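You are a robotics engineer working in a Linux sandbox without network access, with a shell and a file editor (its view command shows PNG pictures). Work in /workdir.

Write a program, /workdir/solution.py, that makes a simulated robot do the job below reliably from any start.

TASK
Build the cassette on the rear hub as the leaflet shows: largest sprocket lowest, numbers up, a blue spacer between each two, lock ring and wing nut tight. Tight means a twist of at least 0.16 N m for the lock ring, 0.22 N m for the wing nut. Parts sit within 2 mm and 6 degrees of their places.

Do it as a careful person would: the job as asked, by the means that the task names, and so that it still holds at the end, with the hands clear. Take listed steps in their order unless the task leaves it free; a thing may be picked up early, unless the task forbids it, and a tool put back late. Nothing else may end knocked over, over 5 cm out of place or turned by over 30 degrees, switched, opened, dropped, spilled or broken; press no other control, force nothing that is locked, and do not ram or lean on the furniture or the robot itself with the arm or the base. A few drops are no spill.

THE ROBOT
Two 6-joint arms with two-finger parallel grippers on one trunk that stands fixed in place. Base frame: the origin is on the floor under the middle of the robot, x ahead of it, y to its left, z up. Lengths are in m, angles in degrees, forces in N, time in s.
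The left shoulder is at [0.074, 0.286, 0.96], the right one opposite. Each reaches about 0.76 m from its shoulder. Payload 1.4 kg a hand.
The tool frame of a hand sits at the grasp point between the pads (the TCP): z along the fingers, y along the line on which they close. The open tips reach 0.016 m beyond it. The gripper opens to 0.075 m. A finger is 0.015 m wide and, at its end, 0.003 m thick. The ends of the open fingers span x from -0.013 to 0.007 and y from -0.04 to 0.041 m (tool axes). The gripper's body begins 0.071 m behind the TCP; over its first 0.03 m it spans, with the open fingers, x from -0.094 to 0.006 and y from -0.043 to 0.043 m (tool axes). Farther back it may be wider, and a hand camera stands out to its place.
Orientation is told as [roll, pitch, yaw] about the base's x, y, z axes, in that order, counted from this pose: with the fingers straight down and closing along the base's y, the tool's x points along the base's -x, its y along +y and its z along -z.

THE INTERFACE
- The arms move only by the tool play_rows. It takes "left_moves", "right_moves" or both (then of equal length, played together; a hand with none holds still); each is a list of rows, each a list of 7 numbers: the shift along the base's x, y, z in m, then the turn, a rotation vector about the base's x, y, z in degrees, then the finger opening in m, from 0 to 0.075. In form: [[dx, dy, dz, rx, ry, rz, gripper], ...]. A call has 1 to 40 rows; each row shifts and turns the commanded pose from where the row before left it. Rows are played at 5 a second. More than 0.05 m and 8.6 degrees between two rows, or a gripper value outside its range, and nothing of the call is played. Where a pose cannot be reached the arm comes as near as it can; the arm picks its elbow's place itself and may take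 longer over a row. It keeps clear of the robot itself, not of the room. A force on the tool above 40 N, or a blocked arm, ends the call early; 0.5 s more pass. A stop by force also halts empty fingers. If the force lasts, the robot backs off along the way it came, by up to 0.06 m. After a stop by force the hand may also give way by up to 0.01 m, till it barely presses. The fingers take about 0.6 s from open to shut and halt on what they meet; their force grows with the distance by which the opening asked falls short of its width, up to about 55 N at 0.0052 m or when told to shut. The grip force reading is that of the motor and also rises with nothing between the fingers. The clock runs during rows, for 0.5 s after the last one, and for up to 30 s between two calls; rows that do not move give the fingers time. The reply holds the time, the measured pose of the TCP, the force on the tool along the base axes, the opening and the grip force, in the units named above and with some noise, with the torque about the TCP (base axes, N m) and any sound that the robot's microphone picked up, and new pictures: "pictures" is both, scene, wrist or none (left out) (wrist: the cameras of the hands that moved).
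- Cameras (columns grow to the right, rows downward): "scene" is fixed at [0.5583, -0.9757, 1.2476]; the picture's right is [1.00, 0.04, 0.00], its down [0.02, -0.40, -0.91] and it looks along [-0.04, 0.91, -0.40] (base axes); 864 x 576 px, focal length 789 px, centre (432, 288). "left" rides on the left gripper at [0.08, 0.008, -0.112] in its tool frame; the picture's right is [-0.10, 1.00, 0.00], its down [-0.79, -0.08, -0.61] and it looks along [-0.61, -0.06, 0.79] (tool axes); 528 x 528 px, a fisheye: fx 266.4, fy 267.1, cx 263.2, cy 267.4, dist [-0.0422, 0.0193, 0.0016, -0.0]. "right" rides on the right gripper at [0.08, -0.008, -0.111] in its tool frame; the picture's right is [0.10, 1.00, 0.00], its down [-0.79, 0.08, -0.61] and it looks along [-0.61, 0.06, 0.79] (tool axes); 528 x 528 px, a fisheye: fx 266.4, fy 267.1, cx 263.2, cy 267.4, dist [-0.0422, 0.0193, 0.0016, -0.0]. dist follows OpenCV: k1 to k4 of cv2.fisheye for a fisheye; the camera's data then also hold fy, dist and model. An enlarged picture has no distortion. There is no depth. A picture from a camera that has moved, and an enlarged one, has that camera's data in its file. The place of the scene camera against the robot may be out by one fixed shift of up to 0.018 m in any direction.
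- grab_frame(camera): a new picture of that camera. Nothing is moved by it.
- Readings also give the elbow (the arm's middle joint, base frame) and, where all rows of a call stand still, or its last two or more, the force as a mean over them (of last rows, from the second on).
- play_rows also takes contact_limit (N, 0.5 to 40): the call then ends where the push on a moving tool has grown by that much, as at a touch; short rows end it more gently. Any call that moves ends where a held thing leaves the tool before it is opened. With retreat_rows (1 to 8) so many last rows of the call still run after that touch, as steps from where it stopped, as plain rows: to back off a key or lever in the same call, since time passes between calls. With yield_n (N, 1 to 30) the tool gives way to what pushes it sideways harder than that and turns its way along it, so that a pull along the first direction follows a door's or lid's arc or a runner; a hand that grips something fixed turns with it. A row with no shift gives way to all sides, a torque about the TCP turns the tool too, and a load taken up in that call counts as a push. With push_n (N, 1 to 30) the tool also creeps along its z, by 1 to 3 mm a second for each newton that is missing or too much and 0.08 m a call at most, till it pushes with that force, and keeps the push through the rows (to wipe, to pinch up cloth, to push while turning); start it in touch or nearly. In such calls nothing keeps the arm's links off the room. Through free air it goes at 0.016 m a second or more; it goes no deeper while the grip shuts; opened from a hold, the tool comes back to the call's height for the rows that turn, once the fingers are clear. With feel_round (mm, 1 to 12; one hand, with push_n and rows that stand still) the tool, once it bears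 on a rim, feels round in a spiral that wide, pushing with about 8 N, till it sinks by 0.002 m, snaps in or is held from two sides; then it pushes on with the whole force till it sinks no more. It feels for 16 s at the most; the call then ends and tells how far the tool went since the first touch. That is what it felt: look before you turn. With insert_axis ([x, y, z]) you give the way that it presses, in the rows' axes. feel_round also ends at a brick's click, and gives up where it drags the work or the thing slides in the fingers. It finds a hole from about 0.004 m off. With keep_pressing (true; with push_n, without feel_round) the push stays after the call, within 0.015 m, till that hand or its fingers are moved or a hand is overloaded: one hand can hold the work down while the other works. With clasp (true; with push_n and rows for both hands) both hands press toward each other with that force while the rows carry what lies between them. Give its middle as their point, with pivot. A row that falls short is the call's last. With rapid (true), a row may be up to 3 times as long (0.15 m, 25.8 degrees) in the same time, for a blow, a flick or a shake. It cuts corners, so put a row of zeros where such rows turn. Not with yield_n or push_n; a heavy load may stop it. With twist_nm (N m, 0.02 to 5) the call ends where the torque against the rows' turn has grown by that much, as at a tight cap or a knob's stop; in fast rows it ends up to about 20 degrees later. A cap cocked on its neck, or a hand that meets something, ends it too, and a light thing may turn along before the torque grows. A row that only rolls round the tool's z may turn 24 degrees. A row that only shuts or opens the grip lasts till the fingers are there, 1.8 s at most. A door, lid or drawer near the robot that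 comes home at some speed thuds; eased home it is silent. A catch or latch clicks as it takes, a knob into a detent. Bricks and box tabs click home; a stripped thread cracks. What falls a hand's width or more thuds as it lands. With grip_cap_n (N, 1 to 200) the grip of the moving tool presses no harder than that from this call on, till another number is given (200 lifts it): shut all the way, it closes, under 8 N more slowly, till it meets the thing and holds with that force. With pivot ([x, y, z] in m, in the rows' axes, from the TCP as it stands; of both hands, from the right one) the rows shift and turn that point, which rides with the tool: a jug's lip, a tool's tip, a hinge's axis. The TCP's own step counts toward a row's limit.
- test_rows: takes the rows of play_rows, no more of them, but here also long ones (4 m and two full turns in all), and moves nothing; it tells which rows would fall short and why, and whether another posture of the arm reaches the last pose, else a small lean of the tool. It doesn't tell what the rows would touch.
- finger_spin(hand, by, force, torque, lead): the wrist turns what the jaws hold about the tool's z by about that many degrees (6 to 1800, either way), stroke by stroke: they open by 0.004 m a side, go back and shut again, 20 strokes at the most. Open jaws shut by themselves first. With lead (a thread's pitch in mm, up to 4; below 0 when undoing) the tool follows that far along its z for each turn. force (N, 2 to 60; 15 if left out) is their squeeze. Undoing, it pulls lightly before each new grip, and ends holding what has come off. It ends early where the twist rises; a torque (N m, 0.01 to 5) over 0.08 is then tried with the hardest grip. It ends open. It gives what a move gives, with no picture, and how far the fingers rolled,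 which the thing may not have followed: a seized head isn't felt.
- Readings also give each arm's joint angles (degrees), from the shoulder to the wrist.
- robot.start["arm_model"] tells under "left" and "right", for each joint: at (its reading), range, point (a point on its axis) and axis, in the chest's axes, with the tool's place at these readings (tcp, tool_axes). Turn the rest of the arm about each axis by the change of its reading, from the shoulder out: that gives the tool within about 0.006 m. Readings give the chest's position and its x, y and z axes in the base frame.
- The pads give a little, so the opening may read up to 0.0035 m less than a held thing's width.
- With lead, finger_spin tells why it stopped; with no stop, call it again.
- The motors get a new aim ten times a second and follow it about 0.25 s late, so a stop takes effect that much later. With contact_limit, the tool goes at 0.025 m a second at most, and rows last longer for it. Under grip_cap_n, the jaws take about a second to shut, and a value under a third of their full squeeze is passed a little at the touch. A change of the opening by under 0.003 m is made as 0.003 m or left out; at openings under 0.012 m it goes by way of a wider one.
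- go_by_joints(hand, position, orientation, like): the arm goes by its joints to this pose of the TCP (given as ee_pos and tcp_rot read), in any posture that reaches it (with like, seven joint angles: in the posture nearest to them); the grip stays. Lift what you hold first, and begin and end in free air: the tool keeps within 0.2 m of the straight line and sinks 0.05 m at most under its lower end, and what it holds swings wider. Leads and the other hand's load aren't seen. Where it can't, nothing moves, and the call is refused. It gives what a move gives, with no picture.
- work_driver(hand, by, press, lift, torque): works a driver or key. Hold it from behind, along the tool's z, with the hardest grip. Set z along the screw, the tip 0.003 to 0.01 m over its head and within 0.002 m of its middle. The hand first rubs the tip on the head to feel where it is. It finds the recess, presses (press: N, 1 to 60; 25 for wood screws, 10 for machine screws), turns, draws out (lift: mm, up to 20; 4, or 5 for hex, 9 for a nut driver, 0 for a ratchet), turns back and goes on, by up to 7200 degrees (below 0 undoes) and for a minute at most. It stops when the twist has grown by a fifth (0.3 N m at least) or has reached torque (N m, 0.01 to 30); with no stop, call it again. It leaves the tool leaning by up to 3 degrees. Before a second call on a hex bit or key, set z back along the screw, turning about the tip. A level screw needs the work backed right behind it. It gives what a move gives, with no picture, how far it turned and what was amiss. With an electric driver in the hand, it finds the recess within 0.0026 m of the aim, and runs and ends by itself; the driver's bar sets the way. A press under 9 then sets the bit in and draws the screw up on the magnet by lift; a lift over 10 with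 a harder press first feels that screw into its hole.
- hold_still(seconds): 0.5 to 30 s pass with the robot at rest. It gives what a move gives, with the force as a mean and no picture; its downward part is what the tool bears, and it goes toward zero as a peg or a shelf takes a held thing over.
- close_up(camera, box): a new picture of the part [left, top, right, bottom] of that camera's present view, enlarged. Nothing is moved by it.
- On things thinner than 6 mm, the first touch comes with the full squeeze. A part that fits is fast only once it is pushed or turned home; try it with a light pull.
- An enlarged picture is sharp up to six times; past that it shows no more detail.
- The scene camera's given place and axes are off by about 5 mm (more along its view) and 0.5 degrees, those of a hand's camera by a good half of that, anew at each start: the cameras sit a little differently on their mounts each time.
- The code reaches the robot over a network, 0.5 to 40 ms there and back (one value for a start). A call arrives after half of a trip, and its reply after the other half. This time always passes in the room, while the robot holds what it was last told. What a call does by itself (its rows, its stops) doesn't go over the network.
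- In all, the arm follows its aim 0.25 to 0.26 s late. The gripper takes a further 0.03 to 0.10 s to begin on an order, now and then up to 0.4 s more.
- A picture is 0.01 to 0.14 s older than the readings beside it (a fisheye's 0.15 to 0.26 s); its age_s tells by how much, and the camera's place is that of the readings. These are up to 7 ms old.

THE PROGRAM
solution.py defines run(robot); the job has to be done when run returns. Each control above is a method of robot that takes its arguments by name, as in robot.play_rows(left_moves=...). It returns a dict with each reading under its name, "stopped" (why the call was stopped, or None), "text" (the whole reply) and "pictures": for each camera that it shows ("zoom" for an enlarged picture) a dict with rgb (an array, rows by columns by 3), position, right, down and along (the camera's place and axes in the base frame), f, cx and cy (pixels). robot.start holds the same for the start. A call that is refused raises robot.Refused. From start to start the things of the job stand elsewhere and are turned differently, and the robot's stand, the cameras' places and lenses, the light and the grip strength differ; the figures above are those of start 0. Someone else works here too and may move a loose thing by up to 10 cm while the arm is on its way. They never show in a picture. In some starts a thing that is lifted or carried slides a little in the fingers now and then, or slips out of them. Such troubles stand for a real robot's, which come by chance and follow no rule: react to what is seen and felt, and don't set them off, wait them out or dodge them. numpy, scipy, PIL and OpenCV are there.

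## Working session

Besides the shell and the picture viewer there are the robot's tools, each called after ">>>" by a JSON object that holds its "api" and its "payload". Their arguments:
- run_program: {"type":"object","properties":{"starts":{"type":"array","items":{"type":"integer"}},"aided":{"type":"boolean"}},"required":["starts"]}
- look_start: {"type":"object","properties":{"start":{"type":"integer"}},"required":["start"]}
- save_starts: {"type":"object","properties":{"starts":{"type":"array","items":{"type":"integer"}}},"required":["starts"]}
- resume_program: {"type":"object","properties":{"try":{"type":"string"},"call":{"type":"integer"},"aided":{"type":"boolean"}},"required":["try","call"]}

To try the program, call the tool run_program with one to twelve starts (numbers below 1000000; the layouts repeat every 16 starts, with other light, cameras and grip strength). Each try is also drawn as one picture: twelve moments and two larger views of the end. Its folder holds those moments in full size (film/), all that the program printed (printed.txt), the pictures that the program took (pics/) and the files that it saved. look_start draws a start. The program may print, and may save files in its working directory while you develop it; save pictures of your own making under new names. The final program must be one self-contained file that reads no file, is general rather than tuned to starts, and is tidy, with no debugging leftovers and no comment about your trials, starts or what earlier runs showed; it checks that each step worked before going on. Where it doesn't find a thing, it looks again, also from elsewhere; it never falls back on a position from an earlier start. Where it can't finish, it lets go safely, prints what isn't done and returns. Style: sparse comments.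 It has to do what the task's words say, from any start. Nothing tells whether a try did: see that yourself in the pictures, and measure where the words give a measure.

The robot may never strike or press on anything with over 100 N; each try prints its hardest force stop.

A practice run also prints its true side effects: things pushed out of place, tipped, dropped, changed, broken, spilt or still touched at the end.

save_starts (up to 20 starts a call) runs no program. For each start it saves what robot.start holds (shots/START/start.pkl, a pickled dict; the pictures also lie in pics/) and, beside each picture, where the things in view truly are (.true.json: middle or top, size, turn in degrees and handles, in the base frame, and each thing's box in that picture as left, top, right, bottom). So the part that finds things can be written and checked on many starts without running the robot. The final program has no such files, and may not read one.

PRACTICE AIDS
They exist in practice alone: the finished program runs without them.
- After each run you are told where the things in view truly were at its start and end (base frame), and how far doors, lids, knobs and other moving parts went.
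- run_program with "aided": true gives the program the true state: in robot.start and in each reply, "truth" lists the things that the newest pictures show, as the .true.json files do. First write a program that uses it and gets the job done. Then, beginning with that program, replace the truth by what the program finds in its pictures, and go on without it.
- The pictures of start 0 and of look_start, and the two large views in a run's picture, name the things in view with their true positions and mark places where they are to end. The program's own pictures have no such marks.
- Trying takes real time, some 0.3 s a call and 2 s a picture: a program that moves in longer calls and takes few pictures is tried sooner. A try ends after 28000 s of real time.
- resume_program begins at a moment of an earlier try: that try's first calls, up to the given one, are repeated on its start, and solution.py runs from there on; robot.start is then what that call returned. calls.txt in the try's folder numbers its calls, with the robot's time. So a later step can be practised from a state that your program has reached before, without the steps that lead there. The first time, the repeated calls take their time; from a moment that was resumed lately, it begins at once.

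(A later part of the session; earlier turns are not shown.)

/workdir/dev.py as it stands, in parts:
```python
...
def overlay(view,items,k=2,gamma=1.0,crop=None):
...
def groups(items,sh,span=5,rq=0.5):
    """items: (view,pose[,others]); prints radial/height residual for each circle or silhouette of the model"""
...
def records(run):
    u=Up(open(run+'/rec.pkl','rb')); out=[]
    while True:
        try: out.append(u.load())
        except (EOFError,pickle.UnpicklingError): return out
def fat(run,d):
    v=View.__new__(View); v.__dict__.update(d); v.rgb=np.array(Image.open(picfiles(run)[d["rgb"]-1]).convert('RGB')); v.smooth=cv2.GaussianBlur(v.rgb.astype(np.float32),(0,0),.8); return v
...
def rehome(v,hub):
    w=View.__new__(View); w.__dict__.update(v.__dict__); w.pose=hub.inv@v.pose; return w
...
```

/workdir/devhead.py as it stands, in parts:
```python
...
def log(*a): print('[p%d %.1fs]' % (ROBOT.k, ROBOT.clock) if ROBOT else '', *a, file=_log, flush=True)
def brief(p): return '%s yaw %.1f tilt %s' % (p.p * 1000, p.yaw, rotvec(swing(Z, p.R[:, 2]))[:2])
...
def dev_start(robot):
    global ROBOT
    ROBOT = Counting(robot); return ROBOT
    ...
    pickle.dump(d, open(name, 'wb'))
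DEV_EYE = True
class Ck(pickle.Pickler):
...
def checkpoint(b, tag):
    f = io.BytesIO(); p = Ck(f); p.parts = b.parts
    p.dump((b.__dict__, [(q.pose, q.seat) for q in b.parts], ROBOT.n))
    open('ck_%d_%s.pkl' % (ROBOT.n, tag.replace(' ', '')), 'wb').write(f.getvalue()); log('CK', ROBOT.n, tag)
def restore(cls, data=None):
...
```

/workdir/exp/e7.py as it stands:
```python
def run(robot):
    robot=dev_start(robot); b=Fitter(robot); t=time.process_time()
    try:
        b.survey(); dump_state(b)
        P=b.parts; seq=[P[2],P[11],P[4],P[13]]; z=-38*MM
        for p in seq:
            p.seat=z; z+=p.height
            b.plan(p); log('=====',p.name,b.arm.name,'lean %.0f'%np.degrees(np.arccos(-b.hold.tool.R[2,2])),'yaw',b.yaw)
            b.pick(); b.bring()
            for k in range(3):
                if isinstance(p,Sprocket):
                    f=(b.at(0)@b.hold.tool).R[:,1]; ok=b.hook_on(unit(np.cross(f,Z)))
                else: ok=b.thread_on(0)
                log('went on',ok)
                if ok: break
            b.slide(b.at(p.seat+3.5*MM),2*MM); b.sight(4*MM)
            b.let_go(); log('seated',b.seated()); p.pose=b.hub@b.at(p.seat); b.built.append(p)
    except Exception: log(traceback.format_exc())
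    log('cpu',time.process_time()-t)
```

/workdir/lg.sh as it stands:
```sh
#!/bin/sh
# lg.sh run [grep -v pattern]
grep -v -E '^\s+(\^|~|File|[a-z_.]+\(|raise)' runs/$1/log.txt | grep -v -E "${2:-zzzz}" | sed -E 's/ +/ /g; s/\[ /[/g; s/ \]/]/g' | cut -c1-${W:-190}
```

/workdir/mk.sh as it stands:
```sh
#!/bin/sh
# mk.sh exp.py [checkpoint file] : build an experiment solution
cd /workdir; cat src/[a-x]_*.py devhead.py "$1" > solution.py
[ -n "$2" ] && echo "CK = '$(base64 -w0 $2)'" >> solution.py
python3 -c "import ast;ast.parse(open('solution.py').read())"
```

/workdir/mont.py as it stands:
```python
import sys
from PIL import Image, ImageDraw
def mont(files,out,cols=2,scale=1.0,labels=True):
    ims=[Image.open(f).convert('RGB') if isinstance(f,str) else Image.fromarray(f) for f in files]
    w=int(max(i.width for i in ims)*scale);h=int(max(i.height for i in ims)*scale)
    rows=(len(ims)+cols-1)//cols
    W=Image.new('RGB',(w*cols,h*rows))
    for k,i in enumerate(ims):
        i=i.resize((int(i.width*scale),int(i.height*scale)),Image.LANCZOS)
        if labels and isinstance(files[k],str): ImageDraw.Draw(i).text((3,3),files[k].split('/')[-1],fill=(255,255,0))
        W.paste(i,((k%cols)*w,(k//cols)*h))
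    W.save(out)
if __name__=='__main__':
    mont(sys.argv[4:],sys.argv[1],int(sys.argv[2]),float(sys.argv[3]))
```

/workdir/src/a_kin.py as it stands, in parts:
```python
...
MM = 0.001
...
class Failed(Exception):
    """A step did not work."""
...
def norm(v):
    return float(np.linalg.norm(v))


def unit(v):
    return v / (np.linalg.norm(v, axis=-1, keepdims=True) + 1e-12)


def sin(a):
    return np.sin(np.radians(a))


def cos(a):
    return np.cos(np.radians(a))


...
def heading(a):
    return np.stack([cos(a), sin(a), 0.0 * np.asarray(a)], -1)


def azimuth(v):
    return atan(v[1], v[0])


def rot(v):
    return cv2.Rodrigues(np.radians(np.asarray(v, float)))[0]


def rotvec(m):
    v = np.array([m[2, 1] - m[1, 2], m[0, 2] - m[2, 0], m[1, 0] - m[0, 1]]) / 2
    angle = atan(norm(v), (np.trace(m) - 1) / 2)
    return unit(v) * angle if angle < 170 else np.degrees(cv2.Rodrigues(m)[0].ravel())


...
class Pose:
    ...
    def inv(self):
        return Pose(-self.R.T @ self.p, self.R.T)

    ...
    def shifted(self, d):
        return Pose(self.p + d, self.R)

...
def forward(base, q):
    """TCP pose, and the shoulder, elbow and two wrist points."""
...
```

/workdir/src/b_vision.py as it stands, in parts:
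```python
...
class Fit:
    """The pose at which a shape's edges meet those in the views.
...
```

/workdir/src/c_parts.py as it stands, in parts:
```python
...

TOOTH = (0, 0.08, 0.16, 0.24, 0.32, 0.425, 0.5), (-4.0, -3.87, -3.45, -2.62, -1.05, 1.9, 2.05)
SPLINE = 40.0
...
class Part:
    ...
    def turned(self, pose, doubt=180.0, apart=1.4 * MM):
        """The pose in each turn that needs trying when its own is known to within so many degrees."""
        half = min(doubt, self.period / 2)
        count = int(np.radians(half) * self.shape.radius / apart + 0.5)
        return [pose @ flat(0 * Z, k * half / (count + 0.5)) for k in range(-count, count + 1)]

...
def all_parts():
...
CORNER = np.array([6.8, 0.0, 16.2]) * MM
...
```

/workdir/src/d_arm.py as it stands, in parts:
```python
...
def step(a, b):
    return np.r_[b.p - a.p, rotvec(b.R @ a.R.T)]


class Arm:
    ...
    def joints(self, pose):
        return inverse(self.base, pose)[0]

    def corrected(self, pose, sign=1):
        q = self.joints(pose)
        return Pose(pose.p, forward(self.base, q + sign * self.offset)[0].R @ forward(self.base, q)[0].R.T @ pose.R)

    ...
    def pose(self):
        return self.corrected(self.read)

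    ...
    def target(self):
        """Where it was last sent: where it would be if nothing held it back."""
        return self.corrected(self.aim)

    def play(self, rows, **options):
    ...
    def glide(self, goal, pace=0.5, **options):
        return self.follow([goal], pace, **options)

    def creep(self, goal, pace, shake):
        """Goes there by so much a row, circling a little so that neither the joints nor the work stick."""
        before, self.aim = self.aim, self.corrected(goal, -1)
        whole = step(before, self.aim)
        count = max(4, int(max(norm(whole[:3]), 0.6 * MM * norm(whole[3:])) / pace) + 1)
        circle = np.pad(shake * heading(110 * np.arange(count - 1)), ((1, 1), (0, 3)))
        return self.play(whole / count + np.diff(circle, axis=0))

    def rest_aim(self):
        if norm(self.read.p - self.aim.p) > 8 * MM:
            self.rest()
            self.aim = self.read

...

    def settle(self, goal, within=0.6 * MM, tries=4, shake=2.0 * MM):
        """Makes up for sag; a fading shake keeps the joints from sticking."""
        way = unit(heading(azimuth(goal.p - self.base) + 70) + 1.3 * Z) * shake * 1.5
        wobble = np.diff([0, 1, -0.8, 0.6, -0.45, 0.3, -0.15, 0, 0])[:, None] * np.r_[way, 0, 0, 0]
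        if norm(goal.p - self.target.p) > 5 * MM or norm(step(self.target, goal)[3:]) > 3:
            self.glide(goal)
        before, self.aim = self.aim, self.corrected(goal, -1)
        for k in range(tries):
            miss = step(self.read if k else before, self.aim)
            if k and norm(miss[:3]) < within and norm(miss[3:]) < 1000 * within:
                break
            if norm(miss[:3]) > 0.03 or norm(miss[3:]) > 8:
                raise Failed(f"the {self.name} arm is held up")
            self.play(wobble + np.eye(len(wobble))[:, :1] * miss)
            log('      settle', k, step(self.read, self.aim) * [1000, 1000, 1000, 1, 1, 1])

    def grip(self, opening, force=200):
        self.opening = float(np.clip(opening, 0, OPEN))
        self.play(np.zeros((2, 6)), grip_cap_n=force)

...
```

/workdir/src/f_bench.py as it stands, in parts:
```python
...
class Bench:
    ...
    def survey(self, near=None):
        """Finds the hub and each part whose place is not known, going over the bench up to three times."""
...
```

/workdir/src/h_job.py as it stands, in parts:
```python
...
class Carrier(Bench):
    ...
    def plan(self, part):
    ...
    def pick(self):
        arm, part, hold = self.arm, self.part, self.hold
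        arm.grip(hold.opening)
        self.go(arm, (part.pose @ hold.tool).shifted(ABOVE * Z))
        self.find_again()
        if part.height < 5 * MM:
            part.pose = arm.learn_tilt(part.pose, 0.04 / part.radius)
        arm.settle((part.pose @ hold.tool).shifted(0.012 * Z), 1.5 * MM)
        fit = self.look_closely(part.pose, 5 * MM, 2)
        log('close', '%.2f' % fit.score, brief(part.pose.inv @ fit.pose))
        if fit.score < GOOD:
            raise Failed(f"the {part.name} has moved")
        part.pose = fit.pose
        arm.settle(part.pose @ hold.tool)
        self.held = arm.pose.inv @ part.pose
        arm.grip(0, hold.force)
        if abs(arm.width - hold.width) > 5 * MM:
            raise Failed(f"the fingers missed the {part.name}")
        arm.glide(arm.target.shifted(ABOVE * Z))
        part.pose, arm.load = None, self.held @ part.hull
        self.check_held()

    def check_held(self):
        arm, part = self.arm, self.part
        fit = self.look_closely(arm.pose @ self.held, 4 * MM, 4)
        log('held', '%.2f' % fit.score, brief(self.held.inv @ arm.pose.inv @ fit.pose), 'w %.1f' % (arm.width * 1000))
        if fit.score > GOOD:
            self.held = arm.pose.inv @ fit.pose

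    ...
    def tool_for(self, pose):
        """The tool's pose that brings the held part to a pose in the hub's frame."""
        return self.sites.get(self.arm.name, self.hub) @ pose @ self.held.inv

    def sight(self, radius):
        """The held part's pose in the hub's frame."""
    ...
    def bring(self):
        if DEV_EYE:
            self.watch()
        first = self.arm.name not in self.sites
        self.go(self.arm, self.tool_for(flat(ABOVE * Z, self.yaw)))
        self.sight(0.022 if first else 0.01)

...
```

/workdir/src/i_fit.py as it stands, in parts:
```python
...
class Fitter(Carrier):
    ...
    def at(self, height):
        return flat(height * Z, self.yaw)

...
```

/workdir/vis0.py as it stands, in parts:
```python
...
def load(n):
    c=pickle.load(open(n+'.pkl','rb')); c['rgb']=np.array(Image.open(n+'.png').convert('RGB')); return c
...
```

>>> {"api": "run_program", "payload": {"starts": [0,5], "aided": true}}

```text
start 0: the program ran to its end; ended at 627 s after 366 calls; force stops 0; side effects: none; picture: runs/021_start0/film.png
truly, at the start (base frame, m): rear hub middle [0.544, 0.0, 0.829], turned -90.0 degrees; spoke guard middle [0.65, 0.346, 0.762], turned -88.0 degrees; thirty-two tooth sprocket middle [0.655, 0.186, 0.762], turned -88.0 degrees; spacer middle [0.535, -0.211, 0.764], turned -90.0 degrees; twenty-eight tooth sprocket middle [0.49, 0.346, 0.762], turned -88.0 degrees; spacer middle [0.535, -0.291, 0.764], turned -90.0 degrees; twenty-four tooth sprocket middle [0.489, 0.181, 0.762], turned -88.0 degrees; spacer middle [0.435, -0.126, 0.764], turned -90.0 degrees; twenty-one tooth sprocket middle [0.618, -0.137, 0.762], turned -90.0 degrees; spacer middle [0.46, -0.196, 0.764], turned -90.0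 degrees; eighteen tooth sprocket middle [0.622, -0.367, 0.762], turned -90.0 degrees; spacer middle [0.468, -0.266, 0.764], turned -90.0 degrees; sixteen tooth sprocket middle [0.625, -0.255, 0.762], turned -90.0 degrees; spacer middle [0.455, -0.336, 0.764], turned -90.0 degrees; fourteen tooth sprocket middle [0.512, -0.127, 0.762], turned -90.0 degrees; spacer middle [0.388, -0.181, 0.764], turned -90.0 degrees
truly, at the end (base frame, m): rear hub middle [0.544, 0.0, 0.829], turned -90.0 degrees; spoke guard middle [0.65, 0.346, 0.762], turned -88.0 degrees; thirty-two tooth sprocket middle [0.655, 0.186, 0.762], turned -88.0 degrees; spacer middle [0.535, -0.211, 0.764], turned -90.0 degrees; twenty-eight tooth sprocket middle [0.49, 0.346, 0.762], turned -88.0 degrees; spacer middle [0.535, -0.291, 0.764], turned -90.0 degrees; twenty-four tooth sprocket middle [0.489, 0.181, 0.762], turned -88.0 degrees; spacer middle [0.435, -0.126, 0.764], turned -90.0 degrees; twenty-one tooth sprocket middle [0.618, -0.137, 0.762], turned -90.0 degrees; spacer middle [0.46, -0.196, 0.764], turned -90.0 degrees; eighteen tooth sprocket middle [0.622, -0.367, 0.762], turned -90.0 degrees; spacer middle [0.468, -0.266, 0.764], turned -90.0 degrees; sixteen tooth sprocket middle [0.625, -0.255, 0.762], turned -90.0 degrees; spacer middle [0.455, -0.336, 0.764], turned -90.0 degrees; fourteen tooth sprocket middle [0.512, -0.127, 0.762], turned -90.0 degrees; spacer middle [0.388, -0.181, 0.764], turned -90.0 degrees

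start 5: the program ran to its end; ended at 623 s after 366 calls; force stops 0; side effects: none; picture: runs/021_start5/film.png
truly, at the start (base frame, m): rear hub middle [0.438, 0.152, 0.829], turned -88.0 degrees; spoke guard middle [0.568, 0.498, 0.762], turned -90.0 degrees; thirty-two tooth sprocket middle [0.569, 0.338, 0.762], turned -90.0 degrees; spacer middle [0.435, -0.061, 0.764], turned -90.0 degrees; twenty-eight tooth sprocket middle [0.41, 0.503, 0.762], turned -90.0 degrees; spacer middle [0.435, -0.141, 0.764], turned -90.0 degrees; twenty-four tooth sprocket middle [0.403, 0.338, 0.762], turned -90.0 degrees; spacer middle [0.335, 0.024, 0.764], turned -90.0 degrees; twenty-one tooth sprocket middle [0.518, 0.013, 0.762], turned -90.0 degrees; spacer middle [0.36, -0.046, 0.764], turned -90.0 degrees; eighteen tooth sprocket middle [0.522, -0.217, 0.762], turned -90.0 degrees; spacer middle [0.368, -0.116, 0.764], turned -90.0 degrees; sixteen tooth sprocket middle [0.525, -0.105, 0.762], turned -90.0 degrees; spacer middle [0.355, -0.186, 0.764], turned -90.0 degrees; fourteen tooth sprocket middle [0.412, 0.023, 0.762], turned -90.0 degrees; spacer middle [0.288, -0.031, 0.764], turned -90.0 degrees
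truly, at the end (base frame, m): rear hub middle [0.438, 0.152, 0.829], turned -88.0 degrees; spoke guard middle [0.568, 0.498, 0.762], turned -90.0 degrees; thirty-two tooth sprocket middle [0.569, 0.338, 0.762], turned -90.0 degrees; spacer middle [0.435, -0.061, 0.764], turned -90.0 degrees; twenty-eight tooth sprocket middle [0.41, 0.503, 0.762], turned -90.0 degrees; spacer middle [0.435, -0.141, 0.764], turned -90.0 degrees; twenty-four tooth sprocket middle [0.403, 0.338, 0.762], turned -90.0 degrees; spacer middle [0.335, 0.024, 0.764], turned -90.0 degrees; twenty-one tooth sprocket middle [0.518, 0.013, 0.762], turned -90.0 degrees; spacer middle [0.36, -0.046, 0.764], turned -90.0 degrees; eighteen tooth sprocket middle [0.522, -0.217, 0.762], turned -90.0 degrees; spacer middle [0.368, -0.116, 0.764], turned -90.0 degrees; sixteen tooth sprocket middle [0.525, -0.105, 0.762], turned -90.0 degrees; spacer middle [0.355, -0.186, 0.764], turned -90.0 degrees; fourteen tooth sprocket middle [0.412, 0.023, 0.762], turned -90.0 degrees; spacer middle [0.288, -0.031, 0.764], turned -90.0 degrees
```

```bash
cd /workdir && ./lg.sh 021_start0; ./lg.sh 021_start5
```

```text
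[p0 4.5s] right 44 up8 [0. -0.08 -1.7 1.78 0. 0.]
[p0 39.9s] cart8 t 5.9 1.29 4.78 0.56 | 1.03 1.79 0.30 | 0.76 1.66 0.23 | 0.78 1.88 0.26
[p0 75.3s] joint t 5.9 1.30 3.77 0.54 | 1.32 3.48 0.44 | 1.20 2.78 0.42 | 1.25 2.78 0.41
[p0 121.5s] jointslow t 7.7 1.07 2.18 0.31 | 0.89 1.83 0.32 | 0.92 1.09 0.37 | 0.92 1.09 0.38
[p0 178.5s] dither8 t 9.5 1.40 2.64 0.48 | 0.93 2.00 0.35 | 1.00 1.28 0.22 | 0.97 1.28 0.22
[p0 207.9s] steps t 4.9 2.19 13.49 0.80 | 0.88 6.77 0.33 | 0.80 2.64 0.36 | 0.80 2.64 0.36
[p0 214.0s] left 12 up8 [0. 0.21 -2.14 1.93 0. 0.]
[p0 249.4s] cart8 t 5.9 0.63 3.34 0.75 | 0.68 1.56 0.36 | 0.65 1.59 0.32 | 0.53 1.64 0.34
[p0 284.8s] joint t 5.9 1.31 0.94 0.35 | 0.93 0.87 0.24 | 0.88 0.95 0.35 | 0.92 0.94 0.32
[p0 331.0s] jointslow t 7.7 1.02 1.20 0.33 | 0.59 1.03 0.31 | 0.62 1.59 0.23 | 0.61 1.59 0.23
[p0 388.0s] dither8 t 9.5 1.32 0.87 0.29 | 0.99 1.51 0.28 | 0.74 0.73 0.26 | 0.74 0.74 0.26
[p0 417.4s] steps t 4.9 1.74 12.72 0.50 | 0.67 5.34 0.30 | 0.96 1.36 0.26 | 0.99 1.36 0.26
[p0 421.9s] right 8 up8 [0. -0.02 -1.79 1.81 0. 0.]
[p0 457.3s] cart8 t 5.9 1.40 2.19 0.56 | 0.72 1.51 0.33 | 0.79 0.77 0.22 | 0.79 0.77 0.22
[p0 492.7s] joint t 5.9 1.49 2.33 0.63 | 0.78 0.95 0.35 | 1.11 0.94 0.33 | 1.07 0.89 0.35
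[p0 538.9s] jointslow t 7.7 0.80 1.00 0.23 | 0.69 1.30 0.28 | 0.68 0.47 0.21 | 0.66 0.46 0.21
[p0 595.9s] dither8 t 9.5 1.25 1.69 0.35 | 1.25 0.47 0.28 | 0.82 0.37 0.23 | 0.81 0.37 0.23
[p0 625.3s] steps t 4.9 1.29 12.57 0.62 | 0.92 5.78 0.25 | 0.69 0.93 0.24 | 0.68 0.93 0.24
[p0 2.6s] right 44 up8 [0. -0.08 -1.7 1.78 0. 0.]
[p0 37.9s] cart8 t 5.9 1.31 4.18 0.54 | 1.12 2.89 0.46 | 1.14 2.03 0.35 | 1.14 2.02 0.35
[p0 73.2s] joint t 5.9 1.25 2.23 0.41 | 1.12 2.07 0.29 | 1.01 1.56 0.38 | 0.98 1.32 0.36
[p0 119.2s] jointslow t 7.7 1.09 1.83 0.30 | 0.97 1.52 0.35 | 0.80 1.89 0.36 | 0.77 1.89 0.35
[p0 176.1s] dither8 t 9.5 1.30 2.30 0.29 | 1.08 1.79 0.28 | 1.18 1.11 0.23 | 1.19 1.12 0.23
[p0 205.4s] steps t 4.9 1.29 14.04 0.64 | 0.98 4.68 0.37 | 0.58 2.08 0.27 | 0.58 2.07 0.27
[p0 211.2s] left 12 up8 [0. 0.21 -2.14 1.93 0. 0.]
[p0 246.4s] cart8 t 5.9 0.81 1.79 0.41 | 0.60 1.88 0.31 | 0.46 1.68 0.26 | 0.46 1.71 0.28
[p0 281.7s] joint t 5.9 0.67 0.99 0.24 | 0.85 0.83 0.30 | 0.74 0.74 0.23 | 0.67 0.74 0.23
[p0 327.8s] jointslow t 7.7 0.77 0.78 0.25 | 0.91 0.88 0.30 | 0.86 1.52 0.19 | 0.86 1.50 0.19
[p0 384.6s] dither8 t 9.5 0.95 1.48 0.28 | 1.17 1.16 0.18 | 0.84 1.43 0.24 | 0.84 1.43 0.24
[p0 413.9s] steps t 4.9 2.41 12.84 0.54 | 0.69 5.65 0.24 | 0.87 0.83 0.20 | 0.91 0.83 0.20
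[p0 418.4s] right 8 up8 [0. -0.02 -1.79 1.81 0. 0.]
[p0 453.6s] cart8 t 5.9 1.30 1.81 0.65 | 0.83 1.71 0.39 | 0.86 1.14 0.30 | 0.89 1.14 0.30
[p0 489.0s] joint t 5.9 1.42 2.58 0.57 | 0.97 0.91 0.26 | 0.96 0.49 0.28 | 0.90 0.53 0.28
[p0 535.0s] jointslow t 7.7 1.02 1.16 0.37 | 1.00 1.82 0.42 | 0.94 1.43 0.31 | 0.89 1.43 0.31
[p0 591.9s] dither8 t 9.5 1.06 1.56 0.46 | 0.71 1.45 0.31 | 0.85 0.58 0.27 | 0.85 0.58 0.27
[p0 621.2s] steps t 4.9 1.31 12.53 0.62 | 1.19 5.73 0.27 | 0.94 1.54 0.30 | 0.93 1.54 0.30
```

```bash
cd /workdir && cat > /tmp/f.py <<'EOF'
from dev import *
run='runs/020_start0'
R=[r for r in records(run) if r['tag']=='pair' and '16' in r['name']]
print(len(R))
part=[p for p in all_parts() if p.name.startswith('16')][0]
own=[];eye=[];ims=[]
for r in R:
    V=[rehome(fat(run,d),h) for d,h in zip(r['views'],r['hubs'])]
    oth=[r['hand'],(r['stack'],Pose())]
    f=Fit(V,part.shape,r['poses'][0],[2*MM]*3+[1,1,1],oth,spans=(5,3,2))
    own.append((V[0],f.pose,oth)); eye.append((V[1],f.pose,oth))
print('own'); groups(own,part.shape,rq=1)
print('eye'); groups(eye,part.shape,rq=1)
ims=[overlay(own[3][0],[(part.shape,own[3][1],own[3][2])],3,.7,780),overlay(eye[3][0],[(part.shape,eye[3][1],eye[3][2])],3,.7,780)]
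mont(ims,'/tmp/m.png',2,1)
EOF
python3 - < /tmp/f.py
```

```text
18
own
(np.float64(0.0), 16) n 312 seen 0.80 dr -0.01 dz 0.11
(np.float64(0.0), 17) n 68 seen 0.94 dr 0.08 dz 0.07
(np.float64(0.0), 18) n 450 seen 0.89 dr 0.13 dz 0.07
(np.float64(0.0), 29) n 341 seen 0.94 dr 0.33 dz 0.13
(np.float64(0.0), 30) n 181 seen 0.82 dr 0.27 dz 0.08
(np.float64(0.0), 31) n 219 seen 0.89 dr 0.49 dz 0.15
(np.float64(0.0), 32) n 186 seen 0.80 dr 0.35 dz 0.09
(np.float64(0.0), 33) n 205 seen 0.78 dr 0.11 dz 0.05
(np.float64(0.0), 34) n 215 seen 0.83 dr 0.11 dz 0.08
(np.float64(0.0), 35) n 180 seen 0.81 dr 0.25 dz 0.05
(np.float64(2.0), 16) n 691 seen 0.78 dr -0.01 dz -0.07
(np.float64(2.0), 17) n 262 seen 0.70 dr -0.79 dz -0.06
(np.float64(2.0), 18) n 1494 seen 0.90 dr 0.01 dz -0.06
(np.float64(2.0), 29) n 1337 seen 0.78 dr 0.19 dz -0.06
(np.float64(2.0), 30) n 705 seen 0.83 dr 0.35 dz -0.05
(np.float64(2.0), 31) n 650 seen 0.94 dr 0.36 dz -0.06
(np.float64(2.0), 32) n 618 seen 0.89 dr 0.52 dz -0.07
(np.float64(2.0), 33) n 570 seen 0.74 dr 0.39 dz -0.07
(np.float64(2.0), 34) n 518 seen 0.73 dr 0.19 dz -0.06
(np.float64(2.0), 35) n 361 seen 0.68 dr 0.39 dz -0.07
eye
(np.float64(0.0), 16) n 322 seen 0.61 dr -0.28 dz 0.13
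(np.float64(0.0), 18) n 459 seen 0.85 dr -0.05 dz 0.04
(np.float64(0.0), 29) n 356 seen 0.60 dr -0.06 dz 0.09
(np.float64(0.0), 30) n 180 seen 0.64 dr 0.07 dz 0.19
(np.float64(0.0), 31) n 202 seen 0.71 dr -0.21 dz 0.13
(np.float64(0.0), 32) n 183 seen 0.69 dr 0.06 dz 0.18
(np.float64(0.0), 33) n 182 seen 0.66 dr -0.16 dz 0.14
(np.float64(0.0), 34) n 178 seen 0.74 dr 0.96 dz 0.39
(np.float64(0.0), 35) n 159 seen 0.57 dr -0.12 dz -0.02
(np.float64(2.0), 16) n 651 seen 0.69 dr -0.36 dz -0.11
(np.float64(2.0), 17) n 234 seen 0.49 dr -0.31 dz -0.05
(np.float64(2.0), 18) n 1324 seen 0.70 dr -0.29 dz -0.11
(np.float64(2.0), 29) n 914 seen 0.71 dr -0.14 dz -0.05
(np.float64(2.0), 30) n 481 seen 0.65 dr -0.02 dz -0.03
(np.float64(2.0), 31) n 422 seen 0.63 dr -0.09 dz -0.03
(np.float64(2.0), 32) n 414 seen 0.56 dr 0.08 dz -0.01
(np.float64(2.0), 33) n 392 seen 0.66 dr 0.04 dz 0.00
(np.float64(2.0), 34) n 371 seen 0.61 dr -0.27 dz -0.01
(np.float64(2.0), 35) n 242 seen 0.50 dr 0.17 dz -0.02
```

View /tmp/m.png

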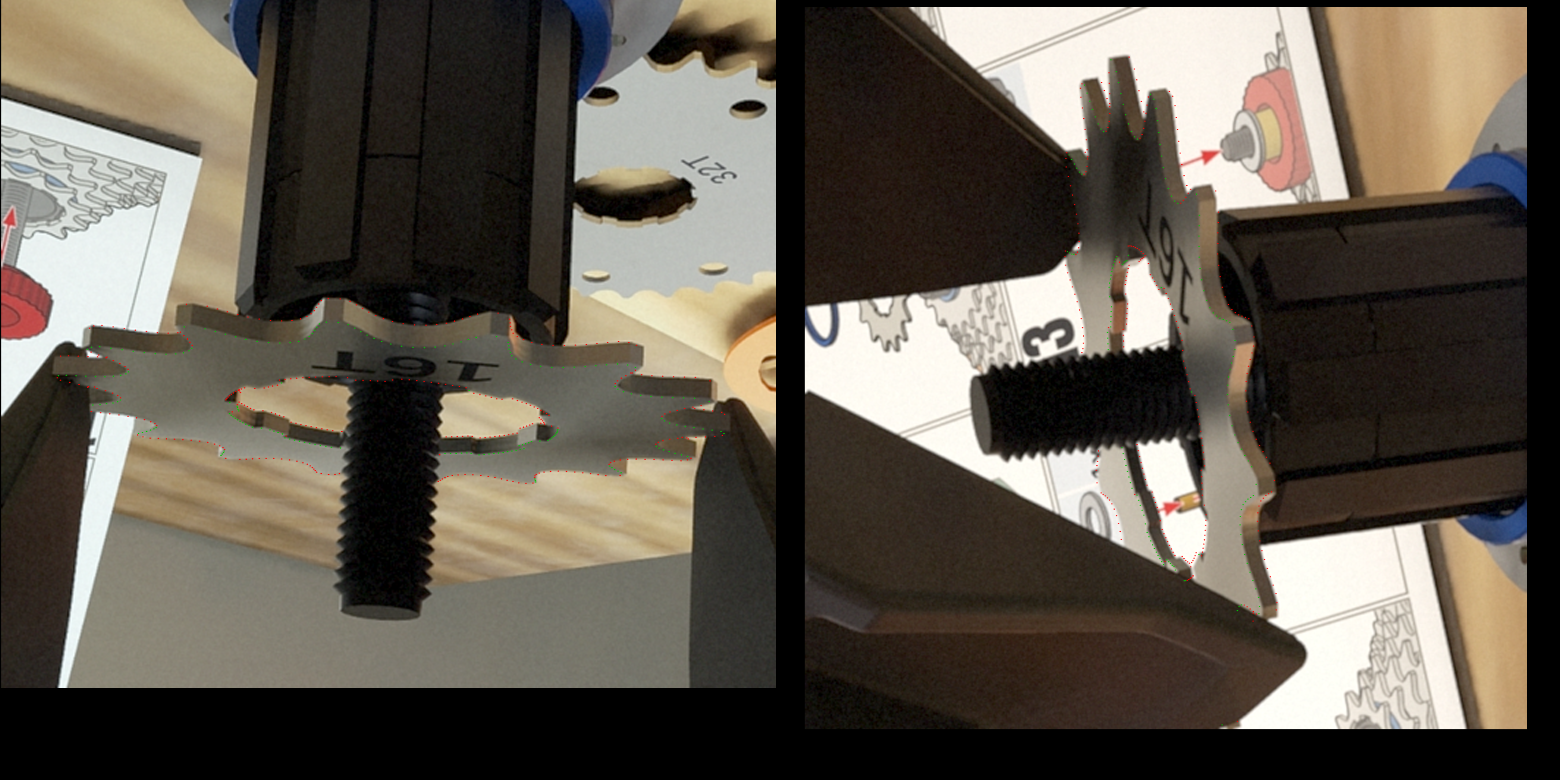

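```bash
cd /workdir && python3 - <<'EOF'
import re
s=open('src/d_arm.py').read()
a=s.index('    def creep('); b=s.index('    def rest_aim(')
s=s[:a]+'''    def trace(self, path, **options):
        """Takes one row for each pose."""
        path = [self.aim] + [self.corrected(pose, -1) for pose in path]
        self.aim = path[-1]
        return self.play([step(a, b) for a, b in zip(path, path[1:])], **options)

'''+s[b:]
a=s.index('    def settle('); b=s.index('    def grip(')
s=s[:a]+'''    def settle(self, goal, across=1.5 * MM, along=2.0 * MM, tries=5):
        """Makes up for sag; each try begins with a small hop, which frees the joints."""
        if norm(goal.p - self.target.p) > 5 * MM or norm(step(self.target, goal)[3:]) > 3:
            self.glide(goal)
        before, self.aim = self.aim, self.corrected(goal, -1)
        q = self.joints(self.aim)
        hop = self.joints(self.aim.shifted(5 * MM * Z)) - q
        hop = np.where(abs(hop) < 0.6, np.copysign([0.3, 0.3, 0.6, 0.6, 0.6, 0.6], hop), hop)
        path = [forward(self.base, q + share * hop)[0] for share in (0, 1, 1, 0.6, 0.3, 0.1, 0, 0)]
        rows = np.array([step(a, b) for a, b in zip(path, path[1:])])
        for k in range(tries + 1):
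            miss = step(self.read, self.aim)
            if norm(miss[:2]) < across and abs(miss[2]) < along and norm(miss[3:]) < 0.8:
                self.aim = before if k == 0 and norm(step(before, self.aim)[:3]) > 0.1 * MM else self.aim
                return True
            if norm(miss[:3]) > 0.03 or norm(miss[3:]) > 8:
                raise Failed(f"the {self.name} arm is held up")
            if k < tries:
                self.play(rows + np.eye(len(rows))[:, :1] * miss * (0.6 if k else 0.9))
                log('      settle', k, step(self.read, self.aim) * [1000, 1000, 1000, 1, 1, 1])
        return False

'''+s[b:]
s=s.replace('''                self.aim = before if k == 0 and norm(step(before, self.aim)[:3]) > 0.1 * MM else self.aim
''','').replace('before, self.aim = self.aim, self.corrected(goal, -1)\n        q =','self.aim = self.corrected(goal, -1)\n        q =')
open('src/d_arm.py','w').write(s)
s=open('src/c_parts.py').read()
s=s.replace('(-4.0, -3.87, -3.45, -2.62, -1.05, 1.9, 2.05)','(-3.85, -3.7, -3.25, -2.35, -0.7, 2.1, 2.25)')
open('src/c_parts.py','w').write(s)
s=open('src/h_job.py').read()
s=s.replace("arm.settle((part.pose @ hold.tool).shifted(0.012 * Z), 1.5 * MM)","arm.glide((part.pose @ hold.tool).shifted(0.012 * Z))")
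s=s.replace("        arm.settle(part.pose @ hold.tool)\n","        arm.settle(part.pose @ hold.tool, along=0.7 * MM, tries=8)\n")
s=s.replace("'w %.1f' % (arm.width * 1000))","'w %.1f' % (arm.width * 1000), 'corner', (fit.pose.inv @ arm.pose @ CORNER) * 1000)")
open('src/h_job.py','w').write(s)
EOF
sed -i 's/^DEV_EYE = True/DEV_EYE = False/' devhead.py
cat > exp/e9.py <<'EOF'
def ramp(*keys):
    out=[]; last=np.array(keys[0],float)
    for *v,n in keys[1:]:
        out+=list(np.linspace(last,v,n+1)[1:]); last=np.array(v,float)
    return np.array(out)
def run(robot):
    robot=dev_start(robot); b=Fitter(robot); rng=np.random.default_rng(3)
    try:
        b.survey(); checkpoint(b,'survey')
        p=b.parts[11]; b.plan(p); log('=====',p.name,b.arm.name,'lean %.0f'%np.degrees(np.arccos(-b.hold.tool.R[2,2])),'yaw',b.yaw)
        b.pick(); b.bring(); checkpoint(b,'brought'); arm=b.arm
        close=(b.at(0)@b.hold.tool).R[:,1]; fwd=unit(np.cross(close,Z))
        def P(low,o,s,z,t,yaw=0): return b.tool_for(b.at(z*MM).shifted(MM*(o*low+s*np.cross(Z,low))+err).turned(Z*yaw).turned(t*np.cross(Z,low)))
        for trial in range(4):
            for mode in ('hookF','hookC','spiral','feel'):
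                err=0*Z; arm.glide(P(fwd,0,0,8,0)); b.sight(4*MM)
                err=1.5*MM*heading(90*trial+45); t0=robot.clock
                low=close if mode=='hookC' else fwd
                if mode[:4]=='hook':
                    arm.settle(P(low,3,0,6,5))
                    K=ramp((3,6,5),(3,-5,5,4),(-7,-6,5,7),(-5,-10,0,5),(0,-14,0,4),(0,-14,0,1)); k=np.arange(len(K))
                    wig=np.where((k>3)&(k<len(K)-2),sin(90*k),0)
                    arm.trace([P(low,o,2*w,z,t) for (o,z,t),w in zip(K,wig)])
                elif mode=='spiral':
                    arm.settle(P(low,0,0,5,0)); k=np.arange(32); r=1.5+4*k/31
                    arm.trace([P(low,0,0,z,0) for z in (1,-3,-6)]+[P(low,a*cos(45*j),a*sin(45*j),-7,0) for j,a in zip(k,r)]+[P(low,0,0,-10,0),P(low,0,0,-14,0),P(low,0,0,-14,0)])
                else:
                    arm.settle(P(low,0,0,3,0))
                    arm.play(np.zeros((3,6)),push_n=4,feel_round=4,insert_axis=[0,0,-1]); log('   ',arm.text.replace('\n',' ')[:260] if trial==0 else ''); arm.aim=arm.read
                f=arm.force; t1=robot.clock; h=b.held; r=b.sight(6*MM)
                log('RES',mode,trial,'%.1fs'%(t1-t0),brief(r),'slip',brief(h.inv@b.held),f)
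                err=0*Z; arm.glide(arm.target.shifted(Z*(0.008-r.p[2])),0.25)
                b.sight(5*MM)
    except Exception: log(traceback.format_exc())
EOF
./mk.sh exp/e9.py; sed -n '/def settle/,/return False/p' src/d_arm.py | head -8
```

```text
    def settle(self, goal, across=1.5 * MM, along=2.0 * MM, tries=5):
        """Makes up for sag; each try begins with a small hop, which frees the joints."""
        if norm(goal.p - self.target.p) > 5 * MM or norm(step(self.target, goal)[3:]) > 3:
            self.glide(goal)
        self.aim = self.corrected(goal, -1)
        q = self.joints(self.aim)
        hop = self.joints(self.aim.shifted(5 * MM * Z)) - q
        hop = np.where(abs(hop) < 0.6, np.copysign([0.3, 0.3, 0.6, 0.6, 0.6, 0.6], hop), hop)
```

>>> {"api": "run_program", "payload": {"starts": [0,7,2], "aided": true}}

```text
start 0: the program ran to its end; ended at 96 s after 119 calls; force stops 0; side effects: cs cog is still touched; picture: runs/022_start0/film.png
truly, at the start (base frame, m): rear hub middle [0.544, 0.0, 0.829], turned -90.0 degrees; spoke guard middle [0.65, 0.346, 0.762], turned -88.0 degrees; thirty-two tooth sprocket middle [0.655, 0.186, 0.762], turned -88.0 degrees; spacer middle [0.535, -0.211, 0.764], turned -90.0 degrees; twenty-eight tooth sprocket middle [0.49, 0.346, 0.762], turned -88.0 degrees; spacer middle [0.535, -0.291, 0.764], turned -90.0 degrees; twenty-four tooth sprocket middle [0.489, 0.181, 0.762], turned -88.0 degrees; spacer middle [0.435, -0.126, 0.764], turned -90.0 degrees; twenty-one tooth sprocket middle [0.618, -0.137, 0.762], turned -90.0 degrees; spacer middle [0.46, -0.196, 0.764], turned -90.0 degrees; eighteen tooth sprocket middle [0.622, -0.367, 0.762], turned -90.0 degrees;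 spacer middle [0.468, -0.266, 0.764], turned -90.0 degrees; sixteen tooth sprocket middle [0.625, -0.255, 0.762], turned -90.0 degrees; spacer middle [0.455, -0.336, 0.764], turned -90.0 degrees; fourteen tooth sprocket middle [0.512, -0.127, 0.762], turned -90.0 degrees; spacer middle [0.388, -0.181, 0.764], turned -90.0 degrees
truly, at the end (base frame, m): rear hub middle [0.544, 0.0, 0.829], turned -90.0 degrees; spoke guard middle [0.65, 0.346, 0.762], turned -88.0 degrees; thirty-two tooth sprocket middle [0.655, 0.186, 0.762], turned -88.0 degrees; spacer middle [0.535, -0.211, 0.764], turned -90.0 degrees; twenty-eight tooth sprocket middle [0.49, 0.346, 0.762], turned -88.0 degrees; spacer middle [0.535, -0.291, 0.764], turned -90.0 degrees; twenty-four tooth sprocket middle [0.489, 0.181, 0.762], turned -88.0 degrees; spacer middle [0.435, -0.126, 0.764], turned -90.0 degrees; twenty-one tooth sprocket middle [0.618, -0.137, 0.762], turned -90.0 degrees; spacer middle [0.46, -0.196, 0.764], turned -90.0 degrees; eighteen tooth sprocket middle [0.622, -0.367, 0.762], turned -90.0 degrees; spacer middle [0.468, -0.266, 0.764], turned -90.0 degrees; sixteen tooth sprocket middle [0.548, 0.007, 0.891], turned -70.0 degrees; spacer middle [0.455, -0.336, 0.764], turned -90.0 degrees; fourteen tooth sprocket middle [0.512, -0.127, 0.762], turned -90.0 degrees; spacer middle [0.388, -0.181, 0.764], turned -90.0 degrees

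start 7: the program ran to its end; ended at 84 s after 112 calls; force stops 0; side effects: cs cog is still touched; picture: runs/022_start7/film.png
truly, at the start (base frame, m): rear hub middle [0.39, 0.15, 0.829], turned -90.0 degrees; spoke guard middle [0.429, 0.489, 0.762], turned -99.0 degrees; thirty-two tooth sprocket middle [0.406, 0.331, 0.762], turned -99.0 degrees; spacer middle [0.424, -0.062, 0.764], turned -92.0 degrees; twenty-eight tooth sprocket middle [0.272, 0.517, 0.762], turned -99.0 degrees; spacer middle [0.421, -0.142, 0.764], turned -92.0 degrees; twenty-four tooth sprocket middle [0.241, 0.355, 0.762], turned -99.0 degrees; spacer middle [0.327, 0.026, 0.764], turned -92.0 degrees; twenty-one tooth sprocket middle [0.509, 0.009, 0.762], turned -92.0 degrees; spacer middle [0.349, -0.045, 0.764], turned -92.0 degrees; eighteen tooth sprocket middle [0.506, -0.221, 0.762], turned -92.0 degrees; spacer middle [0.355, -0.115, 0.764], turned -92.0 degrees; sixteen tooth sprocket middle [0.512, -0.109, 0.762], turned -92.0 degrees; spacer middle [0.34, -0.184, 0.764], turned -92.0 degrees; fourteen tooth sprocket middle [0.403, 0.022, 0.762], turned -92.0 degrees; spacer middle [0.278, -0.027, 0.764], turned -92.0 degrees
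truly, at the end (base frame, m): rear hub middle [0.39, 0.15, 0.829], turned -90.0 degrees; spoke guard middle [0.429, 0.489, 0.762], turned -99.0 degrees; thirty-two tooth sprocket middle [0.406, 0.331, 0.762], turned -99.0 degrees; spacer middle [0.424, -0.062, 0.764], turned -92.0 degrees; twenty-eight tooth sprocket middle [0.272, 0.517, 0.762], turned -99.0 degrees; spacer middle [0.421, -0.142, 0.764], turned -92.0 degrees; twenty-four tooth sprocket middle [0.241, 0.355, 0.762], turned -99.0 degrees; spacer middle [0.327, 0.026, 0.764], turned -92.0 degrees; twenty-one tooth sprocket middle [0.509, 0.009, 0.762], turned -92.0 degrees; spacer middle [0.349, -0.045, 0.764], turned -92.0 degrees; eighteen tooth sprocket middle [0.506, -0.221, 0.762], turned -92.0 degrees; spacer middle [0.355, -0.115, 0.764], turned -92.0 degrees; sixteen tooth sprocket middle [0.392, 0.156, 0.891], turned -50.0 degrees; spacer middle [0.34, -0.184, 0.764], turned -92.0 degrees; fourteen tooth sprocket middle [0.403, 0.022, 0.762], turned -92.0 degrees; spacer middle [0.278, -0.027, 0.764], turned -92.0 degrees

start 2: the program ran to its end; ended at 74 s after 101 calls; force stops 0; side effects: cs cog is still touched; picture: runs/022_start2/film.png
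truly, at the start (base frame, m): rear hub middle [0.49, 0.2, 0.829], turned -90.0 degrees; spoke guard middle [0.584, 0.533, 0.762], turned -89.0 degrees; thirty-two tooth sprocket middle [0.587, 0.373, 0.762], turned -89.0 degrees; spacer middle [0.485, -0.011, 0.764], turned -90.0 degrees; twenty-eight tooth sprocket middle [0.425, 0.536, 0.762], turned -89.0 degrees; spacer middle [0.485, -0.091, 0.764], turned -90.0 degrees; twenty-four tooth sprocket middle [0.421, 0.37, 0.762], turned -89.0 degrees; spacer middle [0.385, 0.074, 0.764], turned -90.0 degrees; twenty-one tooth sprocket middle [0.568, 0.063, 0.762], turned -90.0 degrees; spacer middle [0.41, 0.004, 0.764], turned -90.0 degrees; eighteen tooth sprocket middle [0.572, -0.167, 0.762], turned -90.0 degrees; spacer middle [0.418, -0.066, 0.764], turned -90.0 degrees; sixteen tooth sprocket middle [0.575, -0.055, 0.762], turned -90.0 degrees; spacer middle [0.405, -0.136, 0.764], turned -90.0 degrees; fourteen tooth sprocket middle [0.462, 0.073, 0.762], turned -90.0 degrees; spacer middle [0.338, 0.019, 0.764], turned -90.0 degrees
truly, at the end (base frame, m): rear hub middle [0.49, 0.2, 0.829], turned -90.0 degrees; spoke guard middle [0.584, 0.533, 0.762], turned -89.0 degrees; thirty-two tooth sprocket middle [0.587, 0.373, 0.762], turned -89.0 degrees; spacer middle [0.485, -0.011, 0.764], turned -90.0 degrees; twenty-eight tooth sprocket middle [0.425, 0.536, 0.762], turned -89.0 degrees; spacer middle [0.485, -0.091, 0.764], turned -90.0 degrees; twenty-four tooth sprocket middle [0.421, 0.37, 0.762], turned -89.0 degrees; spacer middle [0.385, 0.074, 0.764], turned -90.0 degrees; twenty-one tooth sprocket middle [0.568, 0.063, 0.762], turned -90.0 degrees; spacer middle [0.41, 0.004, 0.764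], turned -90.0 degrees; eighteen tooth sprocket middle [0.572, -0.167, 0.762], turned -90.0 degrees; spacer middle [0.418, -0.066, 0.764], turned -90.0 degrees; sixteen tooth sprocket middle [0.499, 0.199, 0.891], turned -49.0 degrees; spacer middle [0.405, -0.136, 0.764], turned -90.0 degrees; fourteen tooth sprocket middle [0.462, 0.073, 0.762], turned -90.0 degrees; spacer middle [0.338, 0.019, 0.764], turned -90.0 degrees
```

```bash
cd /workdir && for s in 0 7 2; do W=150 ./lg.sh 022_start$s 'settle| own |^\[[p0-9. s]*\] *$'; done
```

```text
[p62 55.3s] CK 88 survey
[p62 55.3s] ===== 16-tooth sprocket right lean 44 yaw 200.0
[p64 63.5s] close 0.92 [0.39 -0.5 0.01] yaw 0.0 tilt [-0.02 0.1]
[p65 75.9s] held 0.87 [0.39 1.22 0.61] yaw -0.2 tilt [0.11 0.05] w 66.8 corner [-1.07 -1.36 -2.47]
[p66 83.0s] CK 110 brought
[p68 95.8s] Traceback (most recent call last):
 f=arm.force; t1=robot.clock; h=b.held; r=b.sight(6*MM)
<run_path>.Failed: the 16-tooth sprocket is not in the fingers

[p57 50.0s] CK 84 survey
[p57 50.0s] ===== 16-tooth sprocket right lean 40 yaw 40.0
[p59 58.6s] close 0.91 [0.09 -0.31 -0.2] yaw 0.0 tilt [0.04 0.05]
[p60 63.5s] held 0.89 [-1.45 -1.06 0.1] yaw 0.0 tilt [-0.16 -0.04] w 66.7 corner [0.94 0.66 -1.88]
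[p61 70.8s] CK 102 brought
[p63 84.3s] Traceback (most recent call last):
 f=arm.force; t1=robot.clock; h=b.held; r=b.sight(6*MM)
<run_path>.Failed: the 16-tooth sprocket is not in the fingers

[p49 40.7s] CK 72 survey
[p49 40.7s] ===== 16-tooth sprocket left lean 48 yaw 40.0
[p51 49.6s] close 0.90 [0.12 -0.07 0.16] yaw -0.0 tilt [0.06 -0.07]
[p52 56.4s] held 0.84 [0.62 -0.83 -0.46] yaw 0.2 tilt [-0.42 0.05] w 66.8 corner [0.07 1.87 -0.83]
[p53 60.6s] CK 91 brought
[p55 73.9s] Traceback (most recent call last):
 f=arm.force; t1=robot.clock; h=b.held; r=b.sight(6*MM)
<run_path>.Failed: the 16-tooth sprocket is not in the fingers
```

```bash
cd /workdir && cat > exp/e10.py <<'EOF'
def run(robot):
    robot=dev_start(robot); b=restore(Fitter); rng=np.random.default_rng(3); arm=b.arm; D=[]
    try:
        arm.settle(b.tool_for(b.at(3*MM))); sent=arm.read
        def go(d,n=3):
            nonlocal sent
            arm.play([np.array(d)/n]*n+[np.zeros(6)]*3); sent=Pose(sent.p+d[:3],rot(d[3:])@sent.R)
            D.append((arm.joints(sent),arm.joints(arm.read),arm.force,arm.torque,sent.p,arm.read.p))
        out=heading(azimuth(arm.read.p-arm.base)); side=np.cross(Z,out); cur=np.zeros(6)
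        for k in range(40):
            z=rng.uniform(-16,-4)*MM
            new=np.r_[z*Z+z*0.6*out+rng.uniform(-4,4)*MM*out+rng.uniform(-5,5)*MM*side,rng.uniform(-1.5,1.5,3)] if k%8 else np.zeros(6)
            go(new-cur); cur=new
        pickle.dump((D,arm.base),open('stiff.pkl','wb'))
    except Exception: log(traceback.format_exc())
EOF
./mk.sh exp/e10.py runs/022_start0/ck_110_brought.pkl; sed -n '108,112p' runs/022_start0/calls.txt | cut -c1-150
```

```text
108 82.3 s play_rows
109 83.0 s play_rows
110 83.0 s close_up
111 84.7 s play_rows
112 85.4 s play_rows
```

>>> {"api": "resume_program", "payload": {"try": "022_start0", "call": 110, "aided": true}}

```text
start 0: the program ran to its end; ended at 159 s after 44 calls; force stops 0; side effects: cs cog is still touched; picture: runs/023_start0/film.png
truly, at the start (base frame, m): rear hub middle [0.544, 0.0, 0.829], turned -90.0 degrees; spoke guard middle [0.65, 0.346, 0.762], turned -88.0 degrees; thirty-two tooth sprocket middle [0.655, 0.186, 0.762], turned -88.0 degrees; spacer middle [0.535, -0.211, 0.764], turned -90.0 degrees; twenty-eight tooth sprocket middle [0.49, 0.346, 0.762], turned -88.0 degrees; spacer middle [0.535, -0.291, 0.764], turned -90.0 degrees; twenty-four tooth sprocket middle [0.489, 0.181, 0.762], turned -88.0 degrees; spacer middle [0.435, -0.126, 0.764], turned -90.0 degrees; twenty-one tooth sprocket middle [0.618, -0.137, 0.762], turned -90.0 degrees; spacer middle [0.46, -0.196, 0.764], turned -90.0 degrees; eighteen tooth sprocket middle [0.622, -0.367, 0.762], turned -90.0 degrees; spacer middle [0.468, -0.266, 0.764], turned -90.0 degrees; sixteen tooth sprocket middle [0.625, -0.255, 0.762], turned -90.0 degrees; spacer middle [0.455, -0.336, 0.764],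 turned -90.0 degrees; fourteen tooth sprocket middle [0.512, -0.127, 0.762], turned -90.0 degrees; spacer middle [0.388, -0.181, 0.764], turned -90.0 degrees
truly, at the end (base frame, m): rear hub middle [0.544, 0.0, 0.829], turned -90.0 degrees; spoke guard middle [0.65, 0.346, 0.762], turned -88.0 degrees; thirty-two tooth sprocket middle [0.655, 0.186, 0.762], turned -88.0 degrees; spacer middle [0.535, -0.211, 0.764], turned -90.0 degrees; twenty-eight tooth sprocket middle [0.49, 0.346, 0.762], turned -88.0 degrees; spacer middle [0.535, -0.291, 0.764], turned -90.0 degrees; twenty-four tooth sprocket middle [0.489, 0.181, 0.762], turned -88.0 degrees; spacer middle [0.435, -0.126, 0.764], turned -90.0 degrees; twenty-one tooth sprocket middle [0.618, -0.137, 0.762], turned -90.0 degrees; spacer middle [0.46, -0.196, 0.764], turned -90.0 degrees; eighteen tooth sprocket middle [0.622, -0.367, 0.762], turned -90.0 degrees; spacer middle [0.468, -0.266, 0.764], turned -90.0 degrees; sixteen tooth sprocket middle [0.545, 0.001, 0.891], turned -71.0 degrees; spacer middle [0.455, -0.336, 0.764], turned -90.0 degrees; fourteen tooth sprocket middle [0.512, -0.127, 0.762], turned -90.0 degrees; spacer middle [0.388, -0.181, 0.764], turned -90.0 degrees
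```

```bash
cd /workdir && cat > /tmp/f.py <<'EOF'
from dev import *
D,base=pickle.load(open('runs/023_start0/stiff.pkl','rb'))
def jac(q):
    p=forward(base,q)[0]; J=[]
    for d in np.eye(6)*.01:
        r=forward(base,q+d)[0]; J.append(np.r_[r.p-p.p,np.radians(rotvec(r.R@p.R.T))]/np.radians(.01))
    return np.array(J).T
E=np.array([np.radians(d[1]-d[0]) for d in D]); T=np.array([jac(d[1]).T@np.r_[d[2],d[3]] for d in D])
for j in range(6):
    A=np.c_[E[:,j],np.ones(len(E))]; x=np.linalg.lstsq(A,T[:,j],rcond=None)[0]; print(j,'k %.1f'%x[0],'res %.3f'%np.std(T[:,j]-A@x),'range',np.degrees(E[:,j].std()).round(2),T[:,j].std().round(3))
for d in D[:12]: print((d[4]-D[0][4])*1e3,(d[5]-D[0][5])*1e3,d[2],d[3])
EOF
python3 - < /tmp/f.py
```

```text
0 k 67.0 res 0.313 range 0.18 0.378
1 k -17.4 res 0.757 range 0.29 0.762
2 k 77.4 res 0.688 range 0.59 1.049
3 k 15.3 res 0.578 range 0.64 0.603
4 k -3.0 res 0.108 range 0.4 0.11
5 k 3.8 res 0.052 range 0.29 0.055
[0. 0. 0.] [0. 0. 0.] [-1.1  0.1  0.6] [-0.01  0.03  0.  ]
[ -5.05  -2.29 -13.16] [-1.7  1.2 -4.1] [0.7 0.9 3. ] [-0.08  0.11  0.04]
[ -3.41  -6.82 -14.08] [-0.7 -0.9 -4. ] [0.8 2.2 2.8] [-0.12  0.04 -0.07]
[-5.4   1.94 -8.96] [-1.9  2.5 -3.8] [-2.2 -1.5 -0.8] [-0.01 -0.02  0.03]
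[-12.21  -2.27 -12.49] [-3.4  1.5 -3.9] [3.2 0.9 0.9] [ 0.1  -0.07 -0.03]
[-6.2  -0.76 -8.98] [-3.7  0.9 -3.3] [-2.4 -1.5  0.1] [ 0.06 -0.08  0.03]
[ -8.78  -0.55 -14.91] [-2.6  2.3 -4.3] [2.1 1.5 4. ] [-0.1   0.11  0.07]
[-0.55 -3.71 -7.1 ] [ 1.2 -1.  -3.5] [-0.2 -0.2  0.8] [-0.06  0.06 -0.03]
[0. 0. 0.] [-0.2 -0.9 -2.8] [-1.8 -3.7 -1.2] [ 0.04 -0.03  0.03]
[ -5.79   0.76 -10.86] [-1.6  0.9 -3.7] [-0.5 -0.6  0.9] [ 0.04  0.03 -0.02]
[ -8.61  -3.22 -10.24] [-0.9 -0.1 -3.7] [1.9 1.7 2.3] [-0.04  0.12  0.01]
[-5.95 -2.51 -9.26] [-0.8  0.6 -3.6] [2.  1.6 1.4] [0.01 0.13 0.01]
```

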